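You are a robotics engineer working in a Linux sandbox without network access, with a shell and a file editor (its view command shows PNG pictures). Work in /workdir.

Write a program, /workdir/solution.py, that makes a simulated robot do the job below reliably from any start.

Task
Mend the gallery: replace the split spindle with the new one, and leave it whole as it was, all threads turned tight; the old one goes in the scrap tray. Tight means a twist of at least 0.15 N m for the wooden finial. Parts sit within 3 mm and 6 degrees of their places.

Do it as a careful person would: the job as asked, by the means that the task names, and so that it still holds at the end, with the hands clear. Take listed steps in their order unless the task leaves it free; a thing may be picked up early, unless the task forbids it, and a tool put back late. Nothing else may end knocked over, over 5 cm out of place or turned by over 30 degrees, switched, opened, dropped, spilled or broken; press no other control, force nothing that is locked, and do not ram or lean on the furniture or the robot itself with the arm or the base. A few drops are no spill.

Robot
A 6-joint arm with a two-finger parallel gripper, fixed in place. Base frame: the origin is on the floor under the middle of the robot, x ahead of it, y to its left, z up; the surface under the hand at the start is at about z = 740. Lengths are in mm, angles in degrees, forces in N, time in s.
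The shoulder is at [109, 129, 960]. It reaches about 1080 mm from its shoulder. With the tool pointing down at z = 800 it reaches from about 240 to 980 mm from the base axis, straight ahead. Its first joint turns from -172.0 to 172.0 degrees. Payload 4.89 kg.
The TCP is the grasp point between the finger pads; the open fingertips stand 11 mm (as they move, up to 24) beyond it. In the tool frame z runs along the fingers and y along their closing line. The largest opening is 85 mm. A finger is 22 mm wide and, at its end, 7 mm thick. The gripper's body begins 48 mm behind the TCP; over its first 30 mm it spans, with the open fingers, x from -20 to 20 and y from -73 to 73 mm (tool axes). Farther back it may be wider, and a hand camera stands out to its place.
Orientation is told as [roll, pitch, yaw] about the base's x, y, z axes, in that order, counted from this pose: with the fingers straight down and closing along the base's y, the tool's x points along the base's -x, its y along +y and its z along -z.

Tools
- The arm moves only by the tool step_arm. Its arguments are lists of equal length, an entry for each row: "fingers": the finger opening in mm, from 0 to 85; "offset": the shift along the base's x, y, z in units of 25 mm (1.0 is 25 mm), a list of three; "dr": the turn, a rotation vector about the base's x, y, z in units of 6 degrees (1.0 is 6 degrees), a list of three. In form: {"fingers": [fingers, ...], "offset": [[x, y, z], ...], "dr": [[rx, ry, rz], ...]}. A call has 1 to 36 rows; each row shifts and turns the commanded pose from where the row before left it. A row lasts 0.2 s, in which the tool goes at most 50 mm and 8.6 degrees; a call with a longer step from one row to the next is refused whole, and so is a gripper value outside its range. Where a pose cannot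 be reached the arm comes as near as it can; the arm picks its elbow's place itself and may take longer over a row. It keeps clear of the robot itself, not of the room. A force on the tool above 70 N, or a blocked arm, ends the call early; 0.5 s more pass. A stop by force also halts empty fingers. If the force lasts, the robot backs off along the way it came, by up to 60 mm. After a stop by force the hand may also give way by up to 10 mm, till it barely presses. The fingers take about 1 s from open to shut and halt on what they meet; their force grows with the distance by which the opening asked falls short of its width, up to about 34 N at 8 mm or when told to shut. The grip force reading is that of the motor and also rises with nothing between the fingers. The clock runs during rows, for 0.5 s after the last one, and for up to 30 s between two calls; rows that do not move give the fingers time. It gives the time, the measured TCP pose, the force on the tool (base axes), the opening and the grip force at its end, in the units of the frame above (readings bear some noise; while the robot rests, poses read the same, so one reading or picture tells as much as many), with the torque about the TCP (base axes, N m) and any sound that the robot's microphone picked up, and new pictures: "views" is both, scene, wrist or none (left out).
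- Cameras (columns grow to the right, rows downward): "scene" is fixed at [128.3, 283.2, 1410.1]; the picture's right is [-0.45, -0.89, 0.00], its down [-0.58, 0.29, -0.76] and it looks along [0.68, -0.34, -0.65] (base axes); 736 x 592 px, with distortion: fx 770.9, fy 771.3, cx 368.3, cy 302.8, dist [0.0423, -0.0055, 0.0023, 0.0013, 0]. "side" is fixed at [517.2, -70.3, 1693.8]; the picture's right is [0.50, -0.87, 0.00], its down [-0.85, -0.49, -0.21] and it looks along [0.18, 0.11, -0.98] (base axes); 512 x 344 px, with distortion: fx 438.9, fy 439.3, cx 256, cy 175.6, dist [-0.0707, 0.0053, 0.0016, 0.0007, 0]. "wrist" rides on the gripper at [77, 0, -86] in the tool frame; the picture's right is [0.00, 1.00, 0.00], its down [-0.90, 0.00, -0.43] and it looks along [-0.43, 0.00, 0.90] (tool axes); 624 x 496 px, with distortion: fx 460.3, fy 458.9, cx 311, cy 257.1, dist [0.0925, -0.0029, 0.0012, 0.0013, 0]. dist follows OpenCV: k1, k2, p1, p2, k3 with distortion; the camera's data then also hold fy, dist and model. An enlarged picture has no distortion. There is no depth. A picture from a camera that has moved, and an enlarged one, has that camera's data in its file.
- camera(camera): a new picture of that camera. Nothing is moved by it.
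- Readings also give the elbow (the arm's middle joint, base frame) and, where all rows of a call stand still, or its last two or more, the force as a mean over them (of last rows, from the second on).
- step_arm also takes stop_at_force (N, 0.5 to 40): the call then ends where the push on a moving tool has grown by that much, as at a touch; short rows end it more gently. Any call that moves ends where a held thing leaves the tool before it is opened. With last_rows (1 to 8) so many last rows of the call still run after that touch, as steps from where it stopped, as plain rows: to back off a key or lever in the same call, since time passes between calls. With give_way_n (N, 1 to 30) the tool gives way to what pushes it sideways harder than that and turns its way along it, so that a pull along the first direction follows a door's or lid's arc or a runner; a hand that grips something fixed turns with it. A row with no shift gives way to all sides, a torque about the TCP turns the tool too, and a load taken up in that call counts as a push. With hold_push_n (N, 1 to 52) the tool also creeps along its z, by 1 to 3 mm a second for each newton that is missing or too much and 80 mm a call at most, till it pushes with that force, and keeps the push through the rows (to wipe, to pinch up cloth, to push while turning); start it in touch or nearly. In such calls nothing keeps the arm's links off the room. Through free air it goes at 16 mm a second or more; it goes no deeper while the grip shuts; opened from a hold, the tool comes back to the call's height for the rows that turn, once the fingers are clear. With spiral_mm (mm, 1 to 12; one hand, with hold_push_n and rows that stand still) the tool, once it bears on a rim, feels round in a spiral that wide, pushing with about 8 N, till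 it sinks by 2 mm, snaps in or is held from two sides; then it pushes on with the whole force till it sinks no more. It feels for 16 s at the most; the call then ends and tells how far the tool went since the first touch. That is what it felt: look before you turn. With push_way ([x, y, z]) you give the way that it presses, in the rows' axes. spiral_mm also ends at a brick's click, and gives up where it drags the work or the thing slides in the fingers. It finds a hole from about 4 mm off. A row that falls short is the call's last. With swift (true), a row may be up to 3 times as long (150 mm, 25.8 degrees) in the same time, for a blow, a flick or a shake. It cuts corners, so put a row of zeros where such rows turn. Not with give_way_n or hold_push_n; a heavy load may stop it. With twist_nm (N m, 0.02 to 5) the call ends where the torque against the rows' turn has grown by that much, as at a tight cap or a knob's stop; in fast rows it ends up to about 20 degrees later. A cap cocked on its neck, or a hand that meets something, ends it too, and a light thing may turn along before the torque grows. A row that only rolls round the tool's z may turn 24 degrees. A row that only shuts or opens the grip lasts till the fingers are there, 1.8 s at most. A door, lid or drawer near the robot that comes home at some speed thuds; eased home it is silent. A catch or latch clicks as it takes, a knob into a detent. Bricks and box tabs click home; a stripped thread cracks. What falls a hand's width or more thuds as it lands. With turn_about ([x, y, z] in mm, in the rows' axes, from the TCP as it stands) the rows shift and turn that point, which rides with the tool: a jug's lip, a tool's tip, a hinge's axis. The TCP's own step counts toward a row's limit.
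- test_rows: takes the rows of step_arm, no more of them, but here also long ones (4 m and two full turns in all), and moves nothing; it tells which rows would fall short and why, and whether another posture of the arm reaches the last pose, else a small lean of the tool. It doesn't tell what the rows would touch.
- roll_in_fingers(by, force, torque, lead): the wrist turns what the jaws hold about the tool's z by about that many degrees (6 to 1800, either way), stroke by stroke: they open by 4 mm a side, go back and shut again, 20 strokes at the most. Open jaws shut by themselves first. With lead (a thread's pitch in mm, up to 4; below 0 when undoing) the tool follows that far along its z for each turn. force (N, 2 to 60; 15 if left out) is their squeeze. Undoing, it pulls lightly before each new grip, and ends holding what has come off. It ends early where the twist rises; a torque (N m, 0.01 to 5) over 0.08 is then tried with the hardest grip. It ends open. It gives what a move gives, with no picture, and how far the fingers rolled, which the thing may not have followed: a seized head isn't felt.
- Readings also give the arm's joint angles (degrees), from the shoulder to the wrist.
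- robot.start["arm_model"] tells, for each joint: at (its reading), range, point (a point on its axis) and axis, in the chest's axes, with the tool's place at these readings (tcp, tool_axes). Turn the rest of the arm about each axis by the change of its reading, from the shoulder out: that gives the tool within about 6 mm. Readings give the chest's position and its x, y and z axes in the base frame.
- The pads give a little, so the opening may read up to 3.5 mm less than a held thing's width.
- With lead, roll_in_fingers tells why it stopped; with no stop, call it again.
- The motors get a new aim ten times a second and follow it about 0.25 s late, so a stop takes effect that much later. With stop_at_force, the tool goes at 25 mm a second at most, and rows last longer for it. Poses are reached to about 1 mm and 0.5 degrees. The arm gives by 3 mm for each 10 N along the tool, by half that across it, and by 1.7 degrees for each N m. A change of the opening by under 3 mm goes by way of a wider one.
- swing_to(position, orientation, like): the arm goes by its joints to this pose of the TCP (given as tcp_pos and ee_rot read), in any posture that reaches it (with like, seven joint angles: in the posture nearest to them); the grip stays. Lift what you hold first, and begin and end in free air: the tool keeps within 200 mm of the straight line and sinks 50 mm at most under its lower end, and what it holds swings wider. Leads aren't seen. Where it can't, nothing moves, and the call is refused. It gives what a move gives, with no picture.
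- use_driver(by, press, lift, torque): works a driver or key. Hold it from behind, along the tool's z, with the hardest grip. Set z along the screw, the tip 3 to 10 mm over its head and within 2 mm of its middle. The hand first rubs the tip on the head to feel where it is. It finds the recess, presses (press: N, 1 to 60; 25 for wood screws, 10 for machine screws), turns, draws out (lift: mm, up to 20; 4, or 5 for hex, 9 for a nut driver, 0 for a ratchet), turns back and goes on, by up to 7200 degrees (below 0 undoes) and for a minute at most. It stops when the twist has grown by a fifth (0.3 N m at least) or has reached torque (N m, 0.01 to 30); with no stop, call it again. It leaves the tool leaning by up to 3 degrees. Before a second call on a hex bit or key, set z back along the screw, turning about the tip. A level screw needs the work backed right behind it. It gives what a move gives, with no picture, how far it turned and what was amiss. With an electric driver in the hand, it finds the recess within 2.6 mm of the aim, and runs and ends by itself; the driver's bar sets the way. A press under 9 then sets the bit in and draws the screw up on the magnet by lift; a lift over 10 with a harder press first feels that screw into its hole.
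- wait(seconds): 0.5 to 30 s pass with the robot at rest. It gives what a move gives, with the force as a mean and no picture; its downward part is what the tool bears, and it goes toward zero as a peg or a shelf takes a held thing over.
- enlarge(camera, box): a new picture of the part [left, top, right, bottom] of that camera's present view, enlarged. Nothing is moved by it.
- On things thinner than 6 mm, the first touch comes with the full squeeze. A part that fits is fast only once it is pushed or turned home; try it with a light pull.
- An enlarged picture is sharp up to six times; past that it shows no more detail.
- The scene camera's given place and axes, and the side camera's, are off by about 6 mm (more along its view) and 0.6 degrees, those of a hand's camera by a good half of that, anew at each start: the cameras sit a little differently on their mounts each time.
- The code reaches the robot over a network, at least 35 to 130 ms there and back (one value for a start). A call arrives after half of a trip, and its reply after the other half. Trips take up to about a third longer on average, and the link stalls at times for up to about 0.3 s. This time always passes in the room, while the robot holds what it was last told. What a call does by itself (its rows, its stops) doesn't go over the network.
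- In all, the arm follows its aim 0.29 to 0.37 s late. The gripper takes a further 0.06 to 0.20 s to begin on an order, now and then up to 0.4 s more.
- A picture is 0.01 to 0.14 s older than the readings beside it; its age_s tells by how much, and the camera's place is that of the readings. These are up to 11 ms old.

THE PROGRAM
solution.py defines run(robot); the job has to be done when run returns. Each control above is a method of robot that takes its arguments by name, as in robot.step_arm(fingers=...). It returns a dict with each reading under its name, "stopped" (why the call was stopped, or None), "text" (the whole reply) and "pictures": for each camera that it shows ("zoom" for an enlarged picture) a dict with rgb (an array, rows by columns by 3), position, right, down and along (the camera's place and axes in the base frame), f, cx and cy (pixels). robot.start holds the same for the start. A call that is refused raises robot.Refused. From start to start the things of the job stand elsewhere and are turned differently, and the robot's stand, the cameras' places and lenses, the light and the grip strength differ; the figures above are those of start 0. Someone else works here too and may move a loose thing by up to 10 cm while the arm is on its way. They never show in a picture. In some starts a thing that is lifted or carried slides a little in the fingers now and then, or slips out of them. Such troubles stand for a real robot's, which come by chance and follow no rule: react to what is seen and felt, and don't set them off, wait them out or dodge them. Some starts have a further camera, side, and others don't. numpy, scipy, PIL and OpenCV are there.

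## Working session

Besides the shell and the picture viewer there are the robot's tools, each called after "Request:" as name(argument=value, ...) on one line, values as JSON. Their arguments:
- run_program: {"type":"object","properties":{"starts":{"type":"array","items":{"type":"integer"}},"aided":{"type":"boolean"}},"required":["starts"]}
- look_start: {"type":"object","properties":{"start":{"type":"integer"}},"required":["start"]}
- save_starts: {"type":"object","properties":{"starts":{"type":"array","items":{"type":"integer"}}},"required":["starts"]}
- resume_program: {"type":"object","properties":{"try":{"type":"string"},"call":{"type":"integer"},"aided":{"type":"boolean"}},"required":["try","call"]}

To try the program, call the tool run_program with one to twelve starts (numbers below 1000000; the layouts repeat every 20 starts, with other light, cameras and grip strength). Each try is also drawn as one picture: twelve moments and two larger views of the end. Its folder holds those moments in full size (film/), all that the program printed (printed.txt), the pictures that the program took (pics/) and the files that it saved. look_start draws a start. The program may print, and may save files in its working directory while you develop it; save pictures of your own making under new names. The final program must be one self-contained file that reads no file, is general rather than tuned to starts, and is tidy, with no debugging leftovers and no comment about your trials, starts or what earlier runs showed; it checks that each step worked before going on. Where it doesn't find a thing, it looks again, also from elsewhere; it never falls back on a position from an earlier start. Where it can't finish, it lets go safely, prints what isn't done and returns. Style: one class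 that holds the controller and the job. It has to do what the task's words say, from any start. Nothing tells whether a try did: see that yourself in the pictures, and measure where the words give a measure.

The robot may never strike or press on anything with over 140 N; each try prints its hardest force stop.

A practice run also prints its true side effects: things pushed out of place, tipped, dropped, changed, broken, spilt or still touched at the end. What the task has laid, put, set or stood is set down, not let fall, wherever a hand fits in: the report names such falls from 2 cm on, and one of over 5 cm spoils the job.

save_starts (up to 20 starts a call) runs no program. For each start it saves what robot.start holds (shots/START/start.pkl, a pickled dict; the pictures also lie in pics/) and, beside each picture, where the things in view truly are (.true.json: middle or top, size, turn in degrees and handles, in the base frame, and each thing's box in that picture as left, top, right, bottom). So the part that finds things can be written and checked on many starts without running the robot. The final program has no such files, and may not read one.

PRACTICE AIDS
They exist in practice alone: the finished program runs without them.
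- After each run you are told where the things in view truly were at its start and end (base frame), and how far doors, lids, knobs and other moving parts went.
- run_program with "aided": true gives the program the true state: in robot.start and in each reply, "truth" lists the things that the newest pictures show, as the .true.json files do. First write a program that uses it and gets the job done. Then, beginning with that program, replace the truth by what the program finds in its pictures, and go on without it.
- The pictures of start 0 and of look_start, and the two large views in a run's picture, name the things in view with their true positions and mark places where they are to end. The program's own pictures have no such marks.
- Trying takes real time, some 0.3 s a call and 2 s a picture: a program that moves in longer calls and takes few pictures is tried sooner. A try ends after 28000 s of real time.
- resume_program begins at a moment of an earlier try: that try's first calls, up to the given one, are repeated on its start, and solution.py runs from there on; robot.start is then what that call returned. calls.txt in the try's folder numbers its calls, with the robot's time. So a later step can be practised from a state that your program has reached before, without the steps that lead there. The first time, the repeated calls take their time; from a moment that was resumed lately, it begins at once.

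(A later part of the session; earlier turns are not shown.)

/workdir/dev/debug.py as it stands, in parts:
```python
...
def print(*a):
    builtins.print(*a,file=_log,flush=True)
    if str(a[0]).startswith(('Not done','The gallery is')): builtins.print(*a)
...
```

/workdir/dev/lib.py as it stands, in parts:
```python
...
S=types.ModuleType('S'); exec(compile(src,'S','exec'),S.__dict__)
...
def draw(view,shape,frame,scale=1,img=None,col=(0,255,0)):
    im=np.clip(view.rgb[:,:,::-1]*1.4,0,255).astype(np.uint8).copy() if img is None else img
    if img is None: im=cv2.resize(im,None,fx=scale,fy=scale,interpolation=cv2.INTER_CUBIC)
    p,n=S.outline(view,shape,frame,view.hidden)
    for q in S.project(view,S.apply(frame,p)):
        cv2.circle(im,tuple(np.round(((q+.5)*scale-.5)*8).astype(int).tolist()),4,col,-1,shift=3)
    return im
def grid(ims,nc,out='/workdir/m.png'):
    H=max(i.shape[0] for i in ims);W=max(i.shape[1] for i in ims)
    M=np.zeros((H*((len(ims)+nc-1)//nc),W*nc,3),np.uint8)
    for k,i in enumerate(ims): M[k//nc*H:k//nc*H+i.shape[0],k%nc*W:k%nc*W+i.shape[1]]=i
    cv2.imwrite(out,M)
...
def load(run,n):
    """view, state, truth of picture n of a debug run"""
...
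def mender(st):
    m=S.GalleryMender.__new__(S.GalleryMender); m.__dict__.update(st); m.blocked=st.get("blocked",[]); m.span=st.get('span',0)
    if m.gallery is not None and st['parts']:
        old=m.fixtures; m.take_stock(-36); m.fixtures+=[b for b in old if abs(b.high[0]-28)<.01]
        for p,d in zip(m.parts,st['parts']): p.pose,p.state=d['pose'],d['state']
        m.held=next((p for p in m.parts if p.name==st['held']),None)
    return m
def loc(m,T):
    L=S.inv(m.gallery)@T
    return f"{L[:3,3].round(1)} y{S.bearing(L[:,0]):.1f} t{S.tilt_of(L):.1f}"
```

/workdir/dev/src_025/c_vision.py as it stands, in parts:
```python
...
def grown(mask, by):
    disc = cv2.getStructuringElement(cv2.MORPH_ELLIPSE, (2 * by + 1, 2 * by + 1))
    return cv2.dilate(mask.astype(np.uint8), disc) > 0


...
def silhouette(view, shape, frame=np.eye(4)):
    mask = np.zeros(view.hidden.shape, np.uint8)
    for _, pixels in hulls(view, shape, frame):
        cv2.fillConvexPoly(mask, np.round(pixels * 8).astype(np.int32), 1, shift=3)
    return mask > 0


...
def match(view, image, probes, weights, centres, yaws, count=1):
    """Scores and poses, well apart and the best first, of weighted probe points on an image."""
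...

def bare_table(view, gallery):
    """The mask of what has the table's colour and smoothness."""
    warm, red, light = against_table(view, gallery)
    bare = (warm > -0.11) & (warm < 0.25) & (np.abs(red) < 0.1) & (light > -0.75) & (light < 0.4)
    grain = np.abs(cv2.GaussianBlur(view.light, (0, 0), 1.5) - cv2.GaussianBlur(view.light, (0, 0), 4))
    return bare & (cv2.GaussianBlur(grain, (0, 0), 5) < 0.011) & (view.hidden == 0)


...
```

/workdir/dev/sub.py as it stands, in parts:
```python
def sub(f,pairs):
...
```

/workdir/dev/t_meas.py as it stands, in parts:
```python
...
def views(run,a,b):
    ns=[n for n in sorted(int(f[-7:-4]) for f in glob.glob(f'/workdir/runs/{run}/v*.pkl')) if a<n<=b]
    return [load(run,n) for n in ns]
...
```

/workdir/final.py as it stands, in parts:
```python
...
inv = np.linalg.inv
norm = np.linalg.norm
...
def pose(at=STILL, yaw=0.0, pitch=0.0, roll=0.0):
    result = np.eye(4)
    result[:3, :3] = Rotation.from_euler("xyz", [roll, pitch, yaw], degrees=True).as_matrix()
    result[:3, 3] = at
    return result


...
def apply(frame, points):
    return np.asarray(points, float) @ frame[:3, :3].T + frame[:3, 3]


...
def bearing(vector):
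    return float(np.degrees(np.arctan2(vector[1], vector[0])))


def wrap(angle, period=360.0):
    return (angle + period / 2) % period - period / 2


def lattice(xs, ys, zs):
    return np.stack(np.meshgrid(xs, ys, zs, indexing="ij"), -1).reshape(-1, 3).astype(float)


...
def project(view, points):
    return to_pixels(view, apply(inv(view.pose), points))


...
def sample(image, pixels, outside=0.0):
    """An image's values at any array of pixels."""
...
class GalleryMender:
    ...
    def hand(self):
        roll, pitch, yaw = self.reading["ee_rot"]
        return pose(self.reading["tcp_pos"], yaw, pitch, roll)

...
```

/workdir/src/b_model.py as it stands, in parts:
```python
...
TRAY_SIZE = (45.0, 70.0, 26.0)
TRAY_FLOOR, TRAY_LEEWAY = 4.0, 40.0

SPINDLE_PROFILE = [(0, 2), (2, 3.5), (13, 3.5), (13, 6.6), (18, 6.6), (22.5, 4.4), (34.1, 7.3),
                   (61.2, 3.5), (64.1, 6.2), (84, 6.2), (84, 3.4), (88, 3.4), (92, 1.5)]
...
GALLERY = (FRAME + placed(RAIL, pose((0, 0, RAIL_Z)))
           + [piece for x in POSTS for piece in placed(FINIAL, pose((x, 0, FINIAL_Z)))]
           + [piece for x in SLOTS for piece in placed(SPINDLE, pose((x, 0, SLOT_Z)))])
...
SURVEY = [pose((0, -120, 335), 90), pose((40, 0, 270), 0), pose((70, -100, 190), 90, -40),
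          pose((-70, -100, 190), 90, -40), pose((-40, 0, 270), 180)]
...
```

View /workdir/m.png

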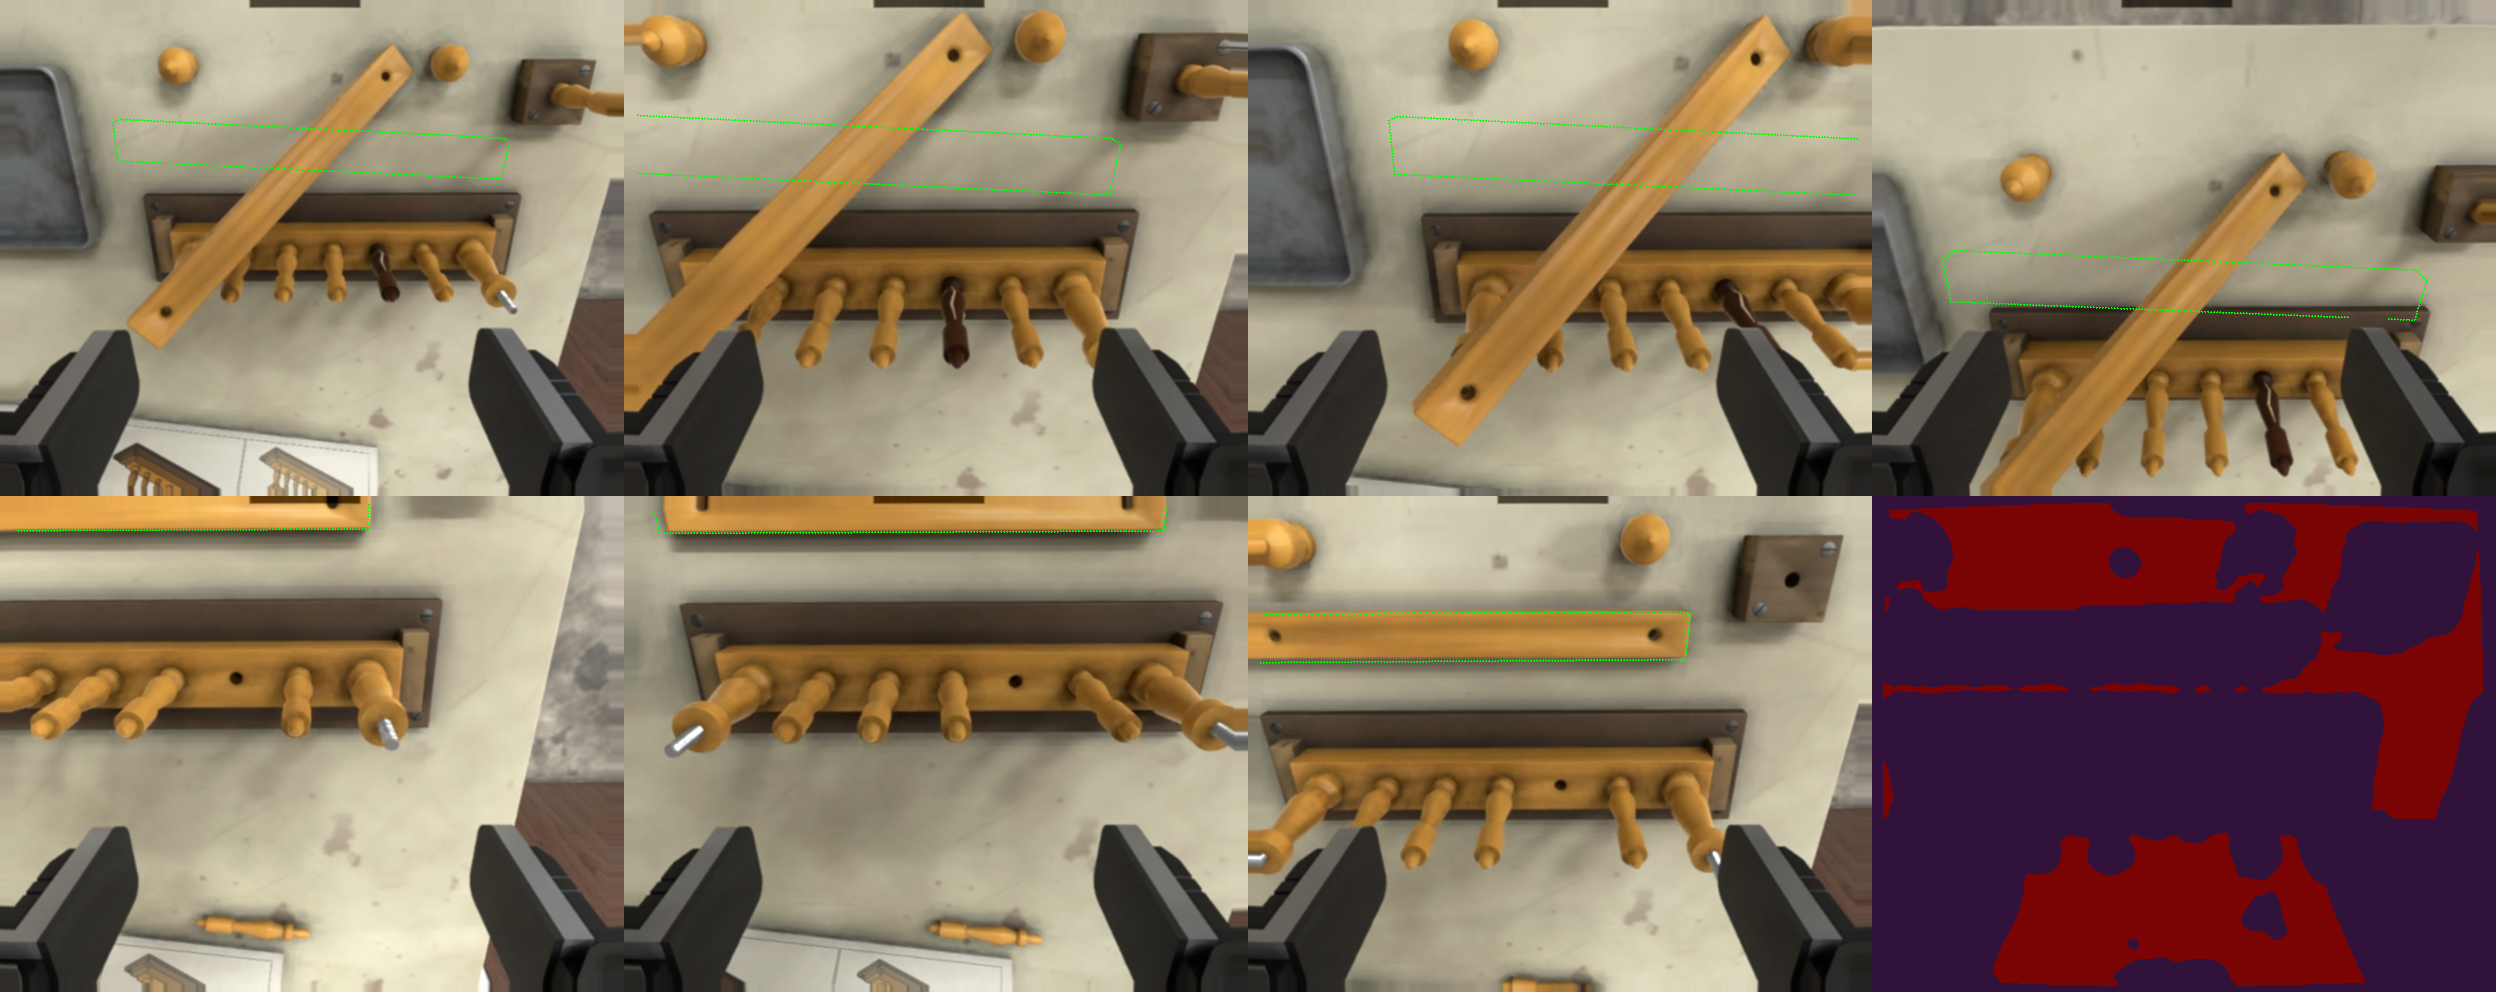

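```bash
cd /workdir; grep -B4 "check_grip.*call=162 " runs/028_start513/log.txt | cut -c1-170; grep -h "pick\['hand rail'" runs/02[018]_*/log.txt | grep -v '!' | grep -E "hand=\[[^]]* 1[45][0-9]\.?[0-9]? *\]" | sed 's/.*F=\(\[[^]]*\]\).*/\1/' | tr '\n' ' '; cat > /tmp/a.py <<'E'
import sys; sys.path.insert(0,'/workdir/dev')
from lib import *
ims=[]
for run,n in (('028_start513',158),('028_start513',162),('028_start504',162)):
    if not os.path.exists(f'/workdir/runs/{run}/v{n:03d}.png'): continue
    v,st,tr=load(run,n); m=mender(st)
    print(n,loc(m,v.hand),[(t['name'],S.apply(S.inv(m.gallery),t['centre']).round(1),t['tilt'],round(S.wrap(t.get('yaw',0)-S.bearing(m.gallery[:,0])))) for t in tr if 'centre' in t and ('rail' in t['name'] or 'leaf' in t['name'])])
    ims.append(draw(v,S.RAIL,m.rail.pose))
grid(ims,3)
E
python /tmp/a.py
```

```text
find_tray[] t=284.1 call=154 hand=[239.5 -68.2 186.1] y90.1 t0.1 o=84.7 F=[-0.6  0.8 -0.6] r=True [240.  -69.4   0. ] y-0.1 t0.0 cpu=0.7
pick['hand rail', '', '', 13.0] t=297.8 call=161 hand=[-33.3   1.7 149.8] y-0.3 t0.1 o=26.0 F=[ 3.9 -0.6 -2.5] r= pose=[ -0.1   1.6 125.8] y-0.3 t0.1 held cpu=0.1
      held truth gallery hand rail [-0.1 -0.5 -3.5] 3 0
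      fit share=1.00 moved=[-0.   0.1 -0.9] turn=[0.  3.2 0. ]
check_grip[] t=297.8 call=162 hand=[-33.3   1.7 149.8] y-0.3 t0.1 o=26.0 F=[ 3.9 -0.6 -2.5] r= pose=[ -0.1   1.6 125.8] y-0.3 t0.1 held cpu=0.1
[ 0.9 -0.2 -0.8] [-0.7 -0.9 -0.9] [ 0.3 -0.5 -1.4] [-0.3 -0.5 -0.8] [ 0.5  0.4 -0.9] [ 0.7  0.1 -0.7] [ 0.1 -0.4 -2.5] [-0.1 -0.2 -0.8] [ 0.3 -1.  -0.4] [-0.6  0.3 -1.6] [-0.2  0.2 -1.6] [ 0.  -0.5 -0.5] [-0.3  0.1 -1. ] [0.1 0.6 0.3] [ 0.2 -0.6 -0.6] [-0.4  0.1 -0.8] [ 0.4  0.  -1.7] [-0.4 -0.5 -0.8] [-0.4 -0.4 -0.7] [0.3 0.8 0. ] [ 0.1  0.1 -0.7] [ 1.  -0.7  0. ] [-0.7  0.2 -0.1] [ 0.2 -0.5 -1.1] [-0.3  0.7 -0.6] [ 0.  -0.1 -0.4] [ 3.9 -0.6 -2.5] [ 0.1 -0.2 -0.9] [-0.4  0.6 -0.1] [-0.8  0.  -1. ] [-0.7  0.7 -0.5] 162 [-33.3   1.7 149.8] y-0.3 t0.1 [('gallery hand rail', array([ -0.2,   1.1, 129.3]), 3, 0), ('gallery leaflet', array([168.9, 309. , 131.3]), 0, -9)]
```

View /workdir/m.png

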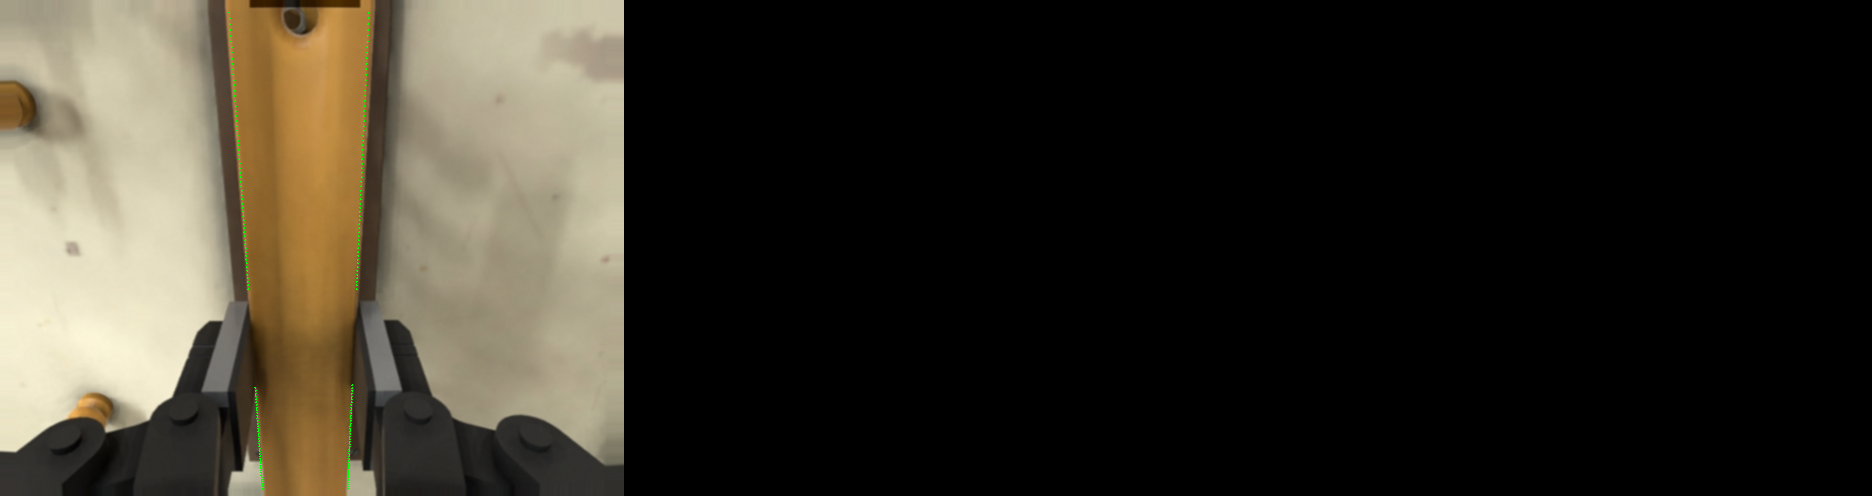

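```bash
cd /workdir; sed -n 155,163p runs/028_start513/calls.txt; cat > solution.py <<'E'
import numpy as np
def run(robot):
    def show(tag):
        r=robot.wait(seconds=0.5); t=robot.camera(camera='scene')['truth']
        rail=[x for x in t if 'rail' in x['name']]
        print(tag,r['tcp_pos'],r['ee_rot'],r.get('mean force') or r['force'],r['ft_torque'],[(x['centre'],x['tilt']) for x in rail])
    def go(d,n,**k):
        r=robot.step_arm(fingers=[0]*n,offset=[(np.array(d)/25/n).tolist()]*n,dr=[[0,0,0]]*n,**k)
        if r['stopped']: print('  STOP',r['stopped'][:80])
    show('start')
    go((-2.5,0,0),2); show('side')
    for k in range(6):
        go((0,0,8),2,stop_at_force=15); show(8*k+8)
E
```

```text
155 286.5 s step_arm
156 290.2 s step_arm
157 291.3 s step_arm
158 292.5 s step_arm
159 294.3 s step_arm
160 295.6 s step_arm
161 297.8 s step_arm
162 297.8 s camera
163 299.0 s step_arm
```

Request:
resume_program(try="028_start513", call=160, aided=true)

```text
start 513: the program ran to its end; ended at 313 s after 23 calls; force stops 0; side effects: ga rail is still touched; picture: runs/029_start513/film.png
truly, at the start (base frame, mm): spindle middle [298.0, 655.0, 803.0], turned 0.0 degrees; spindle middle [210.0, 535.0, 794.0], turned 0.0 degrees; spindle middle [370.0, 655.0, 803.0], turned 0.0 degrees; spindle middle [406.0, 655.0, 803.0], turned 0.0 degrees; spindle middle [442.0, 655.0, 803.0], turned 0.0 degrees; gallery hand rail middle [370.0, 655.0, 848.0], turned 0.0 degrees; wooden finial middle [260.0, 655.0, 875.0], turned 0.0 degrees; wooden finial middle [480.0, 655.0, 875.0], turned 0.0 degrees; split spindle middle [334.0, 655.0, 803.0], turned 0.0 degrees; scrap tray top [610.0, 585.0, 744.0], turned 0.0 degrees
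truly, at the end (base frame, mm): spindle middle [298.0, 655.0, 803.0], turned 0.0 degrees; spindle middle [210.0, 535.0, 794.0], turned 0.0 degrees; spindle middle [370.0, 655.0, 803.0], turned 0.0 degrees; spindle middle [406.0, 655.0, 803.0], turned 0.0 degrees; spindle middle [442.0, 655.0, 803.0], turned 0.0 degrees; gallery hand rail middle [373.0, 655.0, 880.0], turned 0.0 degrees; wooden finial middle [290.0, 515.0, 760.0], turned 38.0 degrees; wooden finial middle [481.0, 517.0, 760.0], turned 52.0 degrees; split spindle middle [334.0, 655.0, 803.0], turned 0.0 degrees; scrap tray top [610.0, 585.0, 744.0], turned 0.0 degrees; scrap tray middle [610.0, 585.0, 753.0], turned 0.0 degrees; gallery leaflet middle [539.0, 964.0, 873.0], turned -9.0 degrees
start [336.8, 655.5, 867.1] [0.1, 0.0, -0.2] [0.08, -1.07, 0.1] [-0.04, 0.0, -0.01] [([370.0, 655.0, 848.0], 0)]
side [336.2, 655.6, 866.8] [0.0, -0.1, -0.2] [4.85, -2.89, 0.26] [-0.07, 0.07, -0.01] [([370.0, 655.0, 848.0], 0)]
8 [336.3, 655.6, 872.8] [-0.1, 0.0, -0.1] [7.29, -3.74, -3.91] [-0.02, 0.01, 0.08] [([370.0, 655.0, 853.0], 1)]
16 [336.8, 656.2, 882.3] [0.1, 0.1, -0.3] [5.94, -0.47, -2.47] [-0.01, 0.09, -0.04] [([370.0, 656.0, 860.0], 5)]
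24 [337.4, 656.3, 889.6] [0.1, -0.2, -0.3] [9.41, -0.12, -3.13] [-0.03, -0.02, -0.04] [([371.0, 656.0, 866.0], 7)]
32 [338.2, 655.9, 896.6] [0.1, -0.2, -0.3] [10.23, -0.05, -4.7] [0.0, -0.02, -0.03] [([372.0, 656.0, 871.0], 10)]
40 [338.8, 655.0, 902.5] [0.1, -0.3, -0.1] [11.75, 0.64, -6.49] [0.02, -0.11, 0.12] [([373.0, 655.0, 876.0], 12)]
48 [339.7, 655.4, 908.5] [0.0, -0.5, -0.2] [14.46, 0.3, -11.89] [0.04, -0.18, 0.05] [([373.0, 655.0, 880.0], 14)]
```

```bash
cd /workdir; cat > solution.py <<'E'
import numpy as np
def run(robot):
    def show(tag):
        r=robot.wait(seconds=0.5); t=robot.camera(camera='scene')['truth']
        rail=[x for x in t if 'rail' in x['name']]
        print(tag,r['tcp_pos'],r['ee_rot'],r.get('mean force') or r['force'],r['ft_torque'],[(x['centre'],x['tilt']) for x in rail])
    def go(d,n,**k):
        r=robot.step_arm(fingers=[0]*n,offset=[(np.array(d)/25/n).tolist()]*n,dr=[[0,0,0]]*n,**k)
        if r['stopped']: print('  STOP',r['stopped'][:80])
    show('start')
    go((-2.5,0,0),2); show('side')
    go((0,0,16),8,give_way_n=1.5); show(16)
    go((0,0,16),8,give_way_n=1.5); show(32)
    go((0,0,16),8,give_way_n=1.5); show(48)
E
```

```text
(no output)
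```

Request:
resume_program(try="028_start513", call=160, aided=true)

```text
start 513: the program ran to its end; ended at 310 s after 14 calls; force stops 0; side effects: ga rail is still touched; picture: runs/030_start513/film.png
truly, at the start (base frame, mm): spindle middle [298.0, 655.0, 803.0], turned 0.0 degrees; spindle middle [210.0, 535.0, 794.0], turned 0.0 degrees; spindle middle [370.0, 655.0, 803.0], turned 0.0 degrees; spindle middle [406.0, 655.0, 803.0], turned 0.0 degrees; spindle middle [442.0, 655.0, 803.0], turned 0.0 degrees; gallery hand rail middle [370.0, 655.0, 848.0], turned 0.0 degrees; wooden finial middle [260.0, 655.0, 875.0], turned 0.0 degrees; wooden finial middle [480.0, 655.0, 875.0], turned 0.0 degrees; split spindle middle [334.0, 655.0, 803.0], turned 0.0 degrees; scrap tray top [610.0, 585.0, 744.0], turned 0.0 degrees
truly, at the end (base frame, mm): spindle middle [298.0, 655.0, 803.0], turned 0.0 degrees; spindle middle [210.0, 535.0, 794.0], turned 0.0 degrees; spindle middle [370.0, 655.0, 803.0], turned 0.0 degrees; spindle middle [406.0, 655.0, 803.0], turned 0.0 degrees; spindle middle [442.0, 655.0, 803.0], turned 0.0 degrees; gallery hand rail middle [370.0, 655.0, 895.0], turned 0.0 degrees; wooden finial middle [290.0, 515.0, 760.0], turned 38.0 degrees; wooden finial middle [481.0, 517.0, 760.0], turned 52.0 degrees; split spindle middle [334.0, 655.0, 803.0], turned 0.0 degrees; scrap tray top [610.0, 585.0, 744.0], turned 0.0 degrees; scrap tray middle [610.0, 585.0, 753.0], turned 0.0 degrees; gallery leaflet middle [539.0, 964.0, 873.0], turned -9.0 degrees
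start [336.8, 655.5, 867.1] [0.1, 0.0, -0.2] [0.08, -1.07, 0.1] [-0.04, 0.0, -0.01] [([370.0, 655.0, 848.0], 0)]
side [336.2, 655.6, 866.8] [0.0, -0.1, -0.2] [4.85, -2.88, 0.26] [-0.07, 0.06, -0.01] [([370.0, 655.0, 848.0], 0)]
16 [337.2, 655.1, 882.1] [1.1, 2.0, -0.1] [0.75, -0.25, -0.58] [0.04, 0.0, 0.02] [([370.0, 655.0, 862.0], 2)]
32 [336.7, 654.7, 898.7] [1.1, 1.9, -0.1] [-0.05, 0.07, -0.53] [0.01, 0.03, 0.03] [([370.0, 655.0, 879.0], 2)]
48 [336.8, 654.8, 914.8] [1.1, 1.9, -0.1] [-0.11, 0.07, -0.67] [-0.02, 0.05, 0.0] [([370.0, 655.0, 895.0], 2)]
```

```bash
cd /workdir; cat > /tmp/a.py <<'E'
import sys; sys.path.insert(0,'/workdir/dev')
from lib import *
ims=[]
for d in sorted(glob.glob('/workdir/runs/028_*')):
    run=d.split('/')[-1]
    fs=sorted(glob.glob(d+'/v*.pkl'))
    _,st,_=load(run,int(fs[-1][-7:-4])); G=st['gallery']
    L=None; views=[]
    for f in fs[:9]+fs[-1:]:
        v,s,tr=load(run,int(f[-7:-4]))
        for t in tr or []:
            if 'leaf' in t['name']: L=t
        if v.cam=='wrist': views.append(v)
    print(run,L and (S.apply(S.inv(G),L['centre']).round(0),round(S.wrap(L['yaw']-S.bearing(G[:,0]))),L['size']))
    # rectified top view from the last picture
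    v=views[-1]
    us,vs=np.arange(-300,500,1.5),np.arange(400,-100,-1.5)
    P=S.apply(G,S.lattice(us,vs,[0])); px=S.project(v,P)
    im=np.stack([S.sample(v.rgb[...,c],px) for c in (2,1,0)],-1).reshape(len(us),len(vs),3).transpose(1,0,2).clip(0,255).astype(np.uint8).copy()
    for y in (100,200,300): cv2.line(im,(0,int((400-y)/1.5)),(30,int((400-y)/1.5)),(0,0,255),1)
    if L:
        F=S.inv(G)@S.pose(L['centre'],L['yaw'])
        for back,col in ((0,(0,255,0)),(-65,(0,255,255)),(-90,(255,0,255))):
            q=S.apply(F,[(-210,back,0),(210,back,0)]); q=[(int((a+300)/1.5),int((400-b)/1.5)) for a,b,_ in q]; cv2.line(im,q[0],q[1],col,1)
    ims.append(im)
grid(ims,4)
E
python /tmp/a.py
```

```text
028_start501 (array([167., 212., 133.]), -14, [420.0, 193.0, 265.0])
028_start502 (array([ 33., 286., 133.]), -2, [420.0, 193.0, 265.0])
028_start504 (array([ 69., 322., 132.]), 13, [420.0, 193.0, 265.0])
028_start505 (array([132., 253., 133.]), -11, [420.0, 193.0, 265.0])
028_start509 (array([ 86., 326., 133.]), 0, [420.0, 193.0, 265.0])
028_start510 (array([ 85., 218., 133.]), -15, [420.0, 193.0, 265.0])
028_start511 (array([ 54., 298., 133.]), 5, [420.0, 193.0, 265.0])
028_start513 (array([169., 309., 131.]), -9, [420.0, 193.0, 265.0])
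028_start514 (array([ 89., 295., 133.]), 6, [420.0, 193.0, 265.0])
028_start515 (array([ 37., 211., 132.]), 12, [420.0, 193.0, 265.0])
028_start516 (array([126., 232., 133.]), -7, [420.0, 193.0, 265.0])
028_start519 (array([ 47., 240., 132.]), 11, [420.0, 193.0, 265.0])
```

View /workdir/m.png

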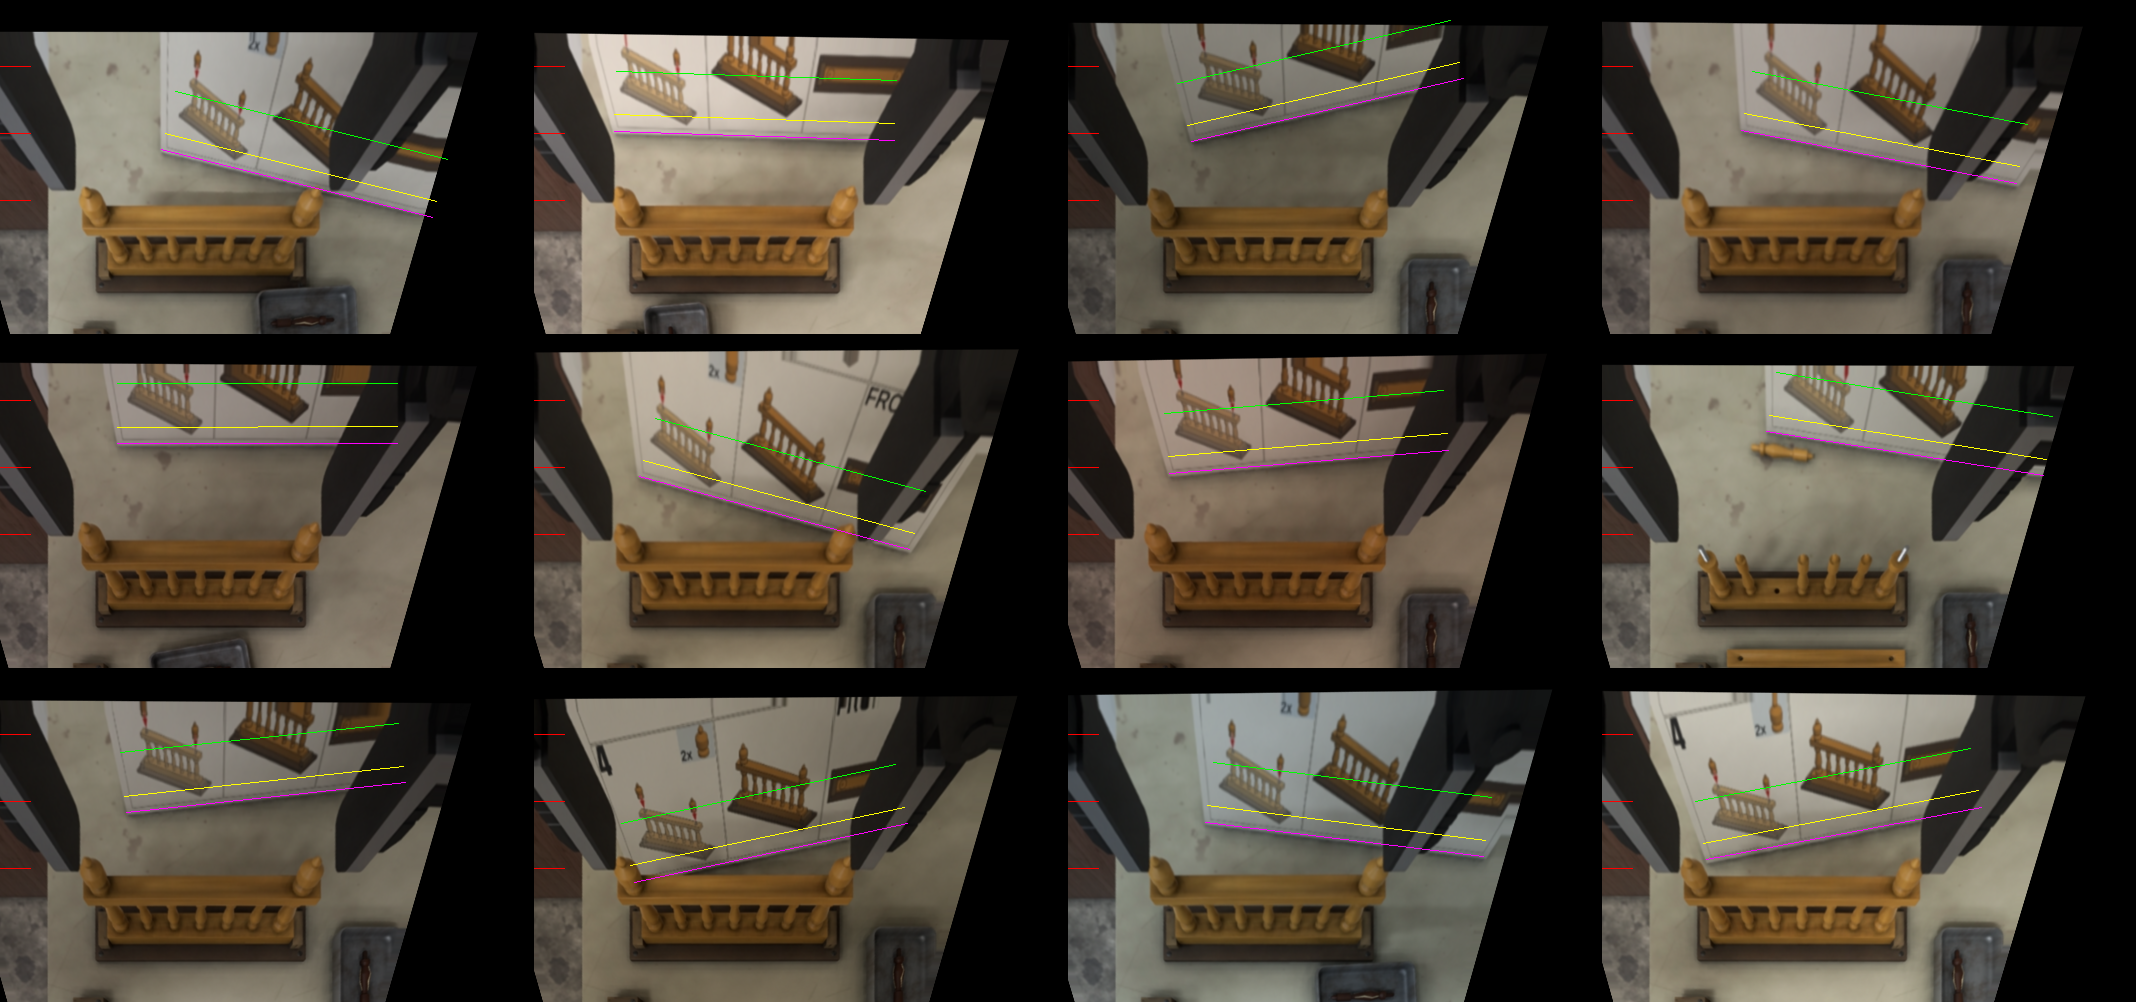

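```bash
cd /workdir; grep -n "leaflet" src/*.py; cat > /tmp/p.py <<'E'
import sys; sys.path.insert(0,'/workdir/dev')
from sub import sub
sub('src/c_vision.py',[
('''def bare_table(view, gallery):''','''def spot_leaflet(view, gallery):
    """The pose of the edge at which the table behind the gallery gives way to paper, and how sure that is."""
    step = np.diff(project(view, apply(gallery, [(0, 150, 0), (0, 153, 0)])), axis=0)[0]
    pixels = np.dstack(np.indices(view.hidden.shape)[::-1])
    paper = view.light - 2 * view.warm
    near, far = ([sample(paper, pixels + side * k * step) for k in (1, 1.7, 4)] for side in (-1, 1))
    edge = np.clip((np.median(far, 0) - np.max(near[:2], 0)) / 0.5, 0, 1) - 0.2
    edge[grown(view.hidden | silhouette(view, GALLERY, gallery), 8)] = 0
    probes = lattice(np.linspace(-LEAFLET_WIDTH / 2, LEAFLET_WIDTH / 2, 70), [0], [0])
    centres = apply(gallery, lattice(np.arange(-150, 300, 8), np.arange(70, 330, 2), [0]))
    return match(view, edge, probes, np.full(70, 1 / 70), centres, bearing(gallery[:, 0]) + np.arange(-24, 25))[0]


def bare_table(view, gallery):'''),
])
sub('src/b_model.py',[('''TRAY_FLOOR, TRAY_LEEWAY = 4.0, 40.0
''','''TRAY_FLOOR, TRAY_LEEWAY = 4.0, 40.0
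LEAFLET_WIDTH, LEAFLET_LEAN = 420.0, 26.0
''')])
E
python /tmp/p.py; cat > dev/t_leaf.py <<'E'
import sys; sys.path.insert(0,'/workdir/dev')
from lib import *
from multiprocessing import Pool
def job(d):
    run=d.split('/')[-1]
    fs=sorted(glob.glob(d+'/v*.pkl'))
    _,st,_=load(run,int(fs[14][-7:-4])); G=st['gallery']
    L=None; views=[]
    for f in fs[:9]+fs[-1:]:
        v,s,tr=load(run,int(f[-7:-4]))
        for t in tr or []:
            if 'leaf' in t['name']: L=t
        if v.cam=='wrist' and np.linalg.norm((S.inv(G)@v.hand-S.SURVEY[0])[:3,3])<40: v.pose=v.hand@st['mount']; views.append(v)
    if not L or not views: return run+' none'
    T=S.pose(L['centre'][:2]+[740],L['yaw'])@S.pose((0,-92,0))
    t=time.process_time(); q,F=S.spot_leaflet(views[0],G); E=S.inv(T)@F
    return f"{run} q={q:.2f} du={E[0,3]:.0f} dv={E[1,3]:.1f} yaw={S.bearing(E[:,0]):.1f} cpu={time.process_time()-t:.1f}"
ds=[d for r in sys.argv[1].split(',') for d in sorted(glob.glob(f'/workdir/runs/{r}_*'))]
with Pool(2) as p: print('\n'.join(p.map(job,ds)))
E
OMP_NUM_THREADS=1 python dev/t_leaf.py 017,021,022,025,028
```

```text
src/d_motion.py:148:    def leaflet(self, foot=45):
src/d_motion.py:149:        """The room that the leaflet may take: it leans back from somewhere behind the gallery."""
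src/d_motion.py:154:        boxes = self.obstacles() + self.leaflet()
src/d_motion.py:195:        boxes = self.obstacles() + self.leaflet()
src/e_job.py:230:            boxes = self.obstacles(but=part) + self.leaflet(foot)
src/e_job.py:274:        boxes, options = self.obstacles(but=part) + self.leaflet(70), []
src/e_job.py:294:        boxes, options = self.obstacles(tray=False) + self.leaflet(), []
src/e_job.py:340:        corners, boxes = corners_of(part.shape), self.obstacles(but=part) + self.leaflet()
src/e_job.py:544:        grip, boxes = inv(self.in_hand), self.obstacles() + self.leaflet()
src/e_job.py:575:        grip, boxes = inv(self.in_hand), self.obstacles(but=part) + self.leaflet()
017_start101 q=0.51 du=2 dv=-0.7 yaw=-0.1 cpu=1.2
017_start103 q=0.37 du=54 dv=-2.1 yaw=-1.0 cpu=1.1
017_start104 q=0.62 du=0 dv=1.3 yaw=0.1 cpu=1.1
017_start105 q=0.49 du=-18 dv=-0.4 yaw=0.0 cpu=1.1
017_start107 q=0.21 du=166 dv=71.7 yaw=-19.1 cpu=1.2
017_start108 q=0.42 du=-45 dv=-0.9 yaw=0.1 cpu=1.1
017_start110 q=0.60 du=-0 dv=-1.9 yaw=0.1 cpu=1.2
017_start111 q=0.61 du=-3 dv=-0.3 yaw=0.0 cpu=1.2
017_start112 q=0.51 du=-2 dv=-1.5 yaw=-1.1 cpu=1.1
017_start115 q=0.36 du=91 dv=-1.8 yaw=-1.0 cpu=1.1
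017_start117 q=0.50 du=6 dv=-0.6 yaw=-0.1 cpu=1.1
017_start119 q=0.56 du=-30 dv=-0.5 yaw=-0.0 cpu=1.1
021_start300 q=0.61 du=-6 dv=-1.7 yaw=0.0 cpu=1.2
021_start301 q=0.48 du=-7 dv=-0.4 yaw=0.0 cpu=1.2
021_start302 q=0.65 du=-60 dv=-0.2 yaw=-0.1 cpu=1.2
021_start303 q=0.33 du=-67 dv=0.5 yaw=-0.9 cpu=1.2
021_start306 q=0.34 du=-40 dv=-0.8 yaw=-0.0 cpu=1.3
021_start307 q=0.22 du=166 dv=75.7 yaw=-18.1 cpu=1.1
021_start308 q=0.40 du=-53 dv=-0.6 yaw=0.1 cpu=1.2
021_start309 q=0.59 du=-12 dv=0.9 yaw=-0.1 cpu=1.2
021_start312 q=0.45 du=-11 dv=-0.0 yaw=-0.1 cpu=1.2
021_start316 q=0.49 du=-8 dv=-0.3 yaw=-0.2 cpu=1.2
021_start317 q=0.48 du=-11 dv=-0.0 yaw=-0.0 cpu=1.2
021_start318 q=0.56 du=-1 dv=-0.7 yaw=-1.1 cpu=1.2
022_start400 q=0.61 du=3 dv=-1.2 yaw=-0.1 cpu=1.2
022_start401 q=0.57 du=-6 dv=-0.6 yaw=-0.1 cpu=1.2
022_start402 q=0.66 du=-45 dv=0.1 yaw=-0.0 cpu=1.2
022_start403 q=0.28 du=-107 dv=2.1 yaw=-2.0 cpu=1.3
022_start409 q=0.57 du=3 dv=0.6 yaw=-0.1 cpu=1.6
022_start412 q=0.47 du=-11 dv=-0.2 yaw=-0.0 cpu=1.2
022_start416 q=0.47 du=-8 dv=-0.8 yaw=0.0 cpu=1.3
022_start417 q=0.50 du=-4 dv=0.1 yaw=-0.9 cpu=1.5
025_start421 q=0.41 du=-6 dv=-2.3 yaw=0.1 cpu=1.7
025_start422 q=0.66 du=-53 dv=-0.2 yaw=0.1 cpu=1.7
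025_start429 q=0.61 du=-4 dv=0.9 yaw=0.1 cpu=1.4
025_start432 q=0.46 du=-3 dv=0.5 yaw=0.0 cpu=1.3
025_start436 q=0.49 du=8 dv=-0.6 yaw=0.0 cpu=1.4
025_start437 q=0.50 du=-4 dv=-0.2 yaw=-0.9 cpu=1.3
025_start442 q=0.64 du=-60 dv=-0.1 yaw=-0.0 cpu=1.5
025_start449 q=0.58 du=3 dv=0.7 yaw=0.1 cpu=1.3
028_start501 q=0.39 du=-6 dv=-2.5 yaw=0.1 cpu=1.7
028_start502 q=0.67 du=4 dv=-0.3 yaw=-0.1 cpu=1.6
028_start504 q=0.61 du=1 dv=1.3 yaw=-0.1 cpu=1.3
028_start505 q=0.49 du=-17 dv=-0.3 yaw=-0.1 cpu=1.5
028_start509 q=0.58 du=-4 dv=-1.5 yaw=-0.1 cpu=1.2
028_start510 q=0.61 du=-3 dv=0.1 yaw=-1.0 cpu=1.4
028_start511 q=0.61 du=-4 dv=0.1 yaw=0.3 cpu=1.4
028_start513 q=0.46 du=-0 dv=-0.2 yaw=0.0 cpu=1.2
028_start514 q=0.54 du=-1 dv=0.7 yaw=-0.1 cpu=1.2
028_start515 q=0.36 du=-6 dv=0.4 yaw=-1.1 cpu=1.5
028_start516 q=0.47 du=-9 dv=0.2 yaw=0.0 cpu=1.3
028_start519 q=0.57 du=-47 dv=-1.0 yaw=0.1 cpu=1.2
```

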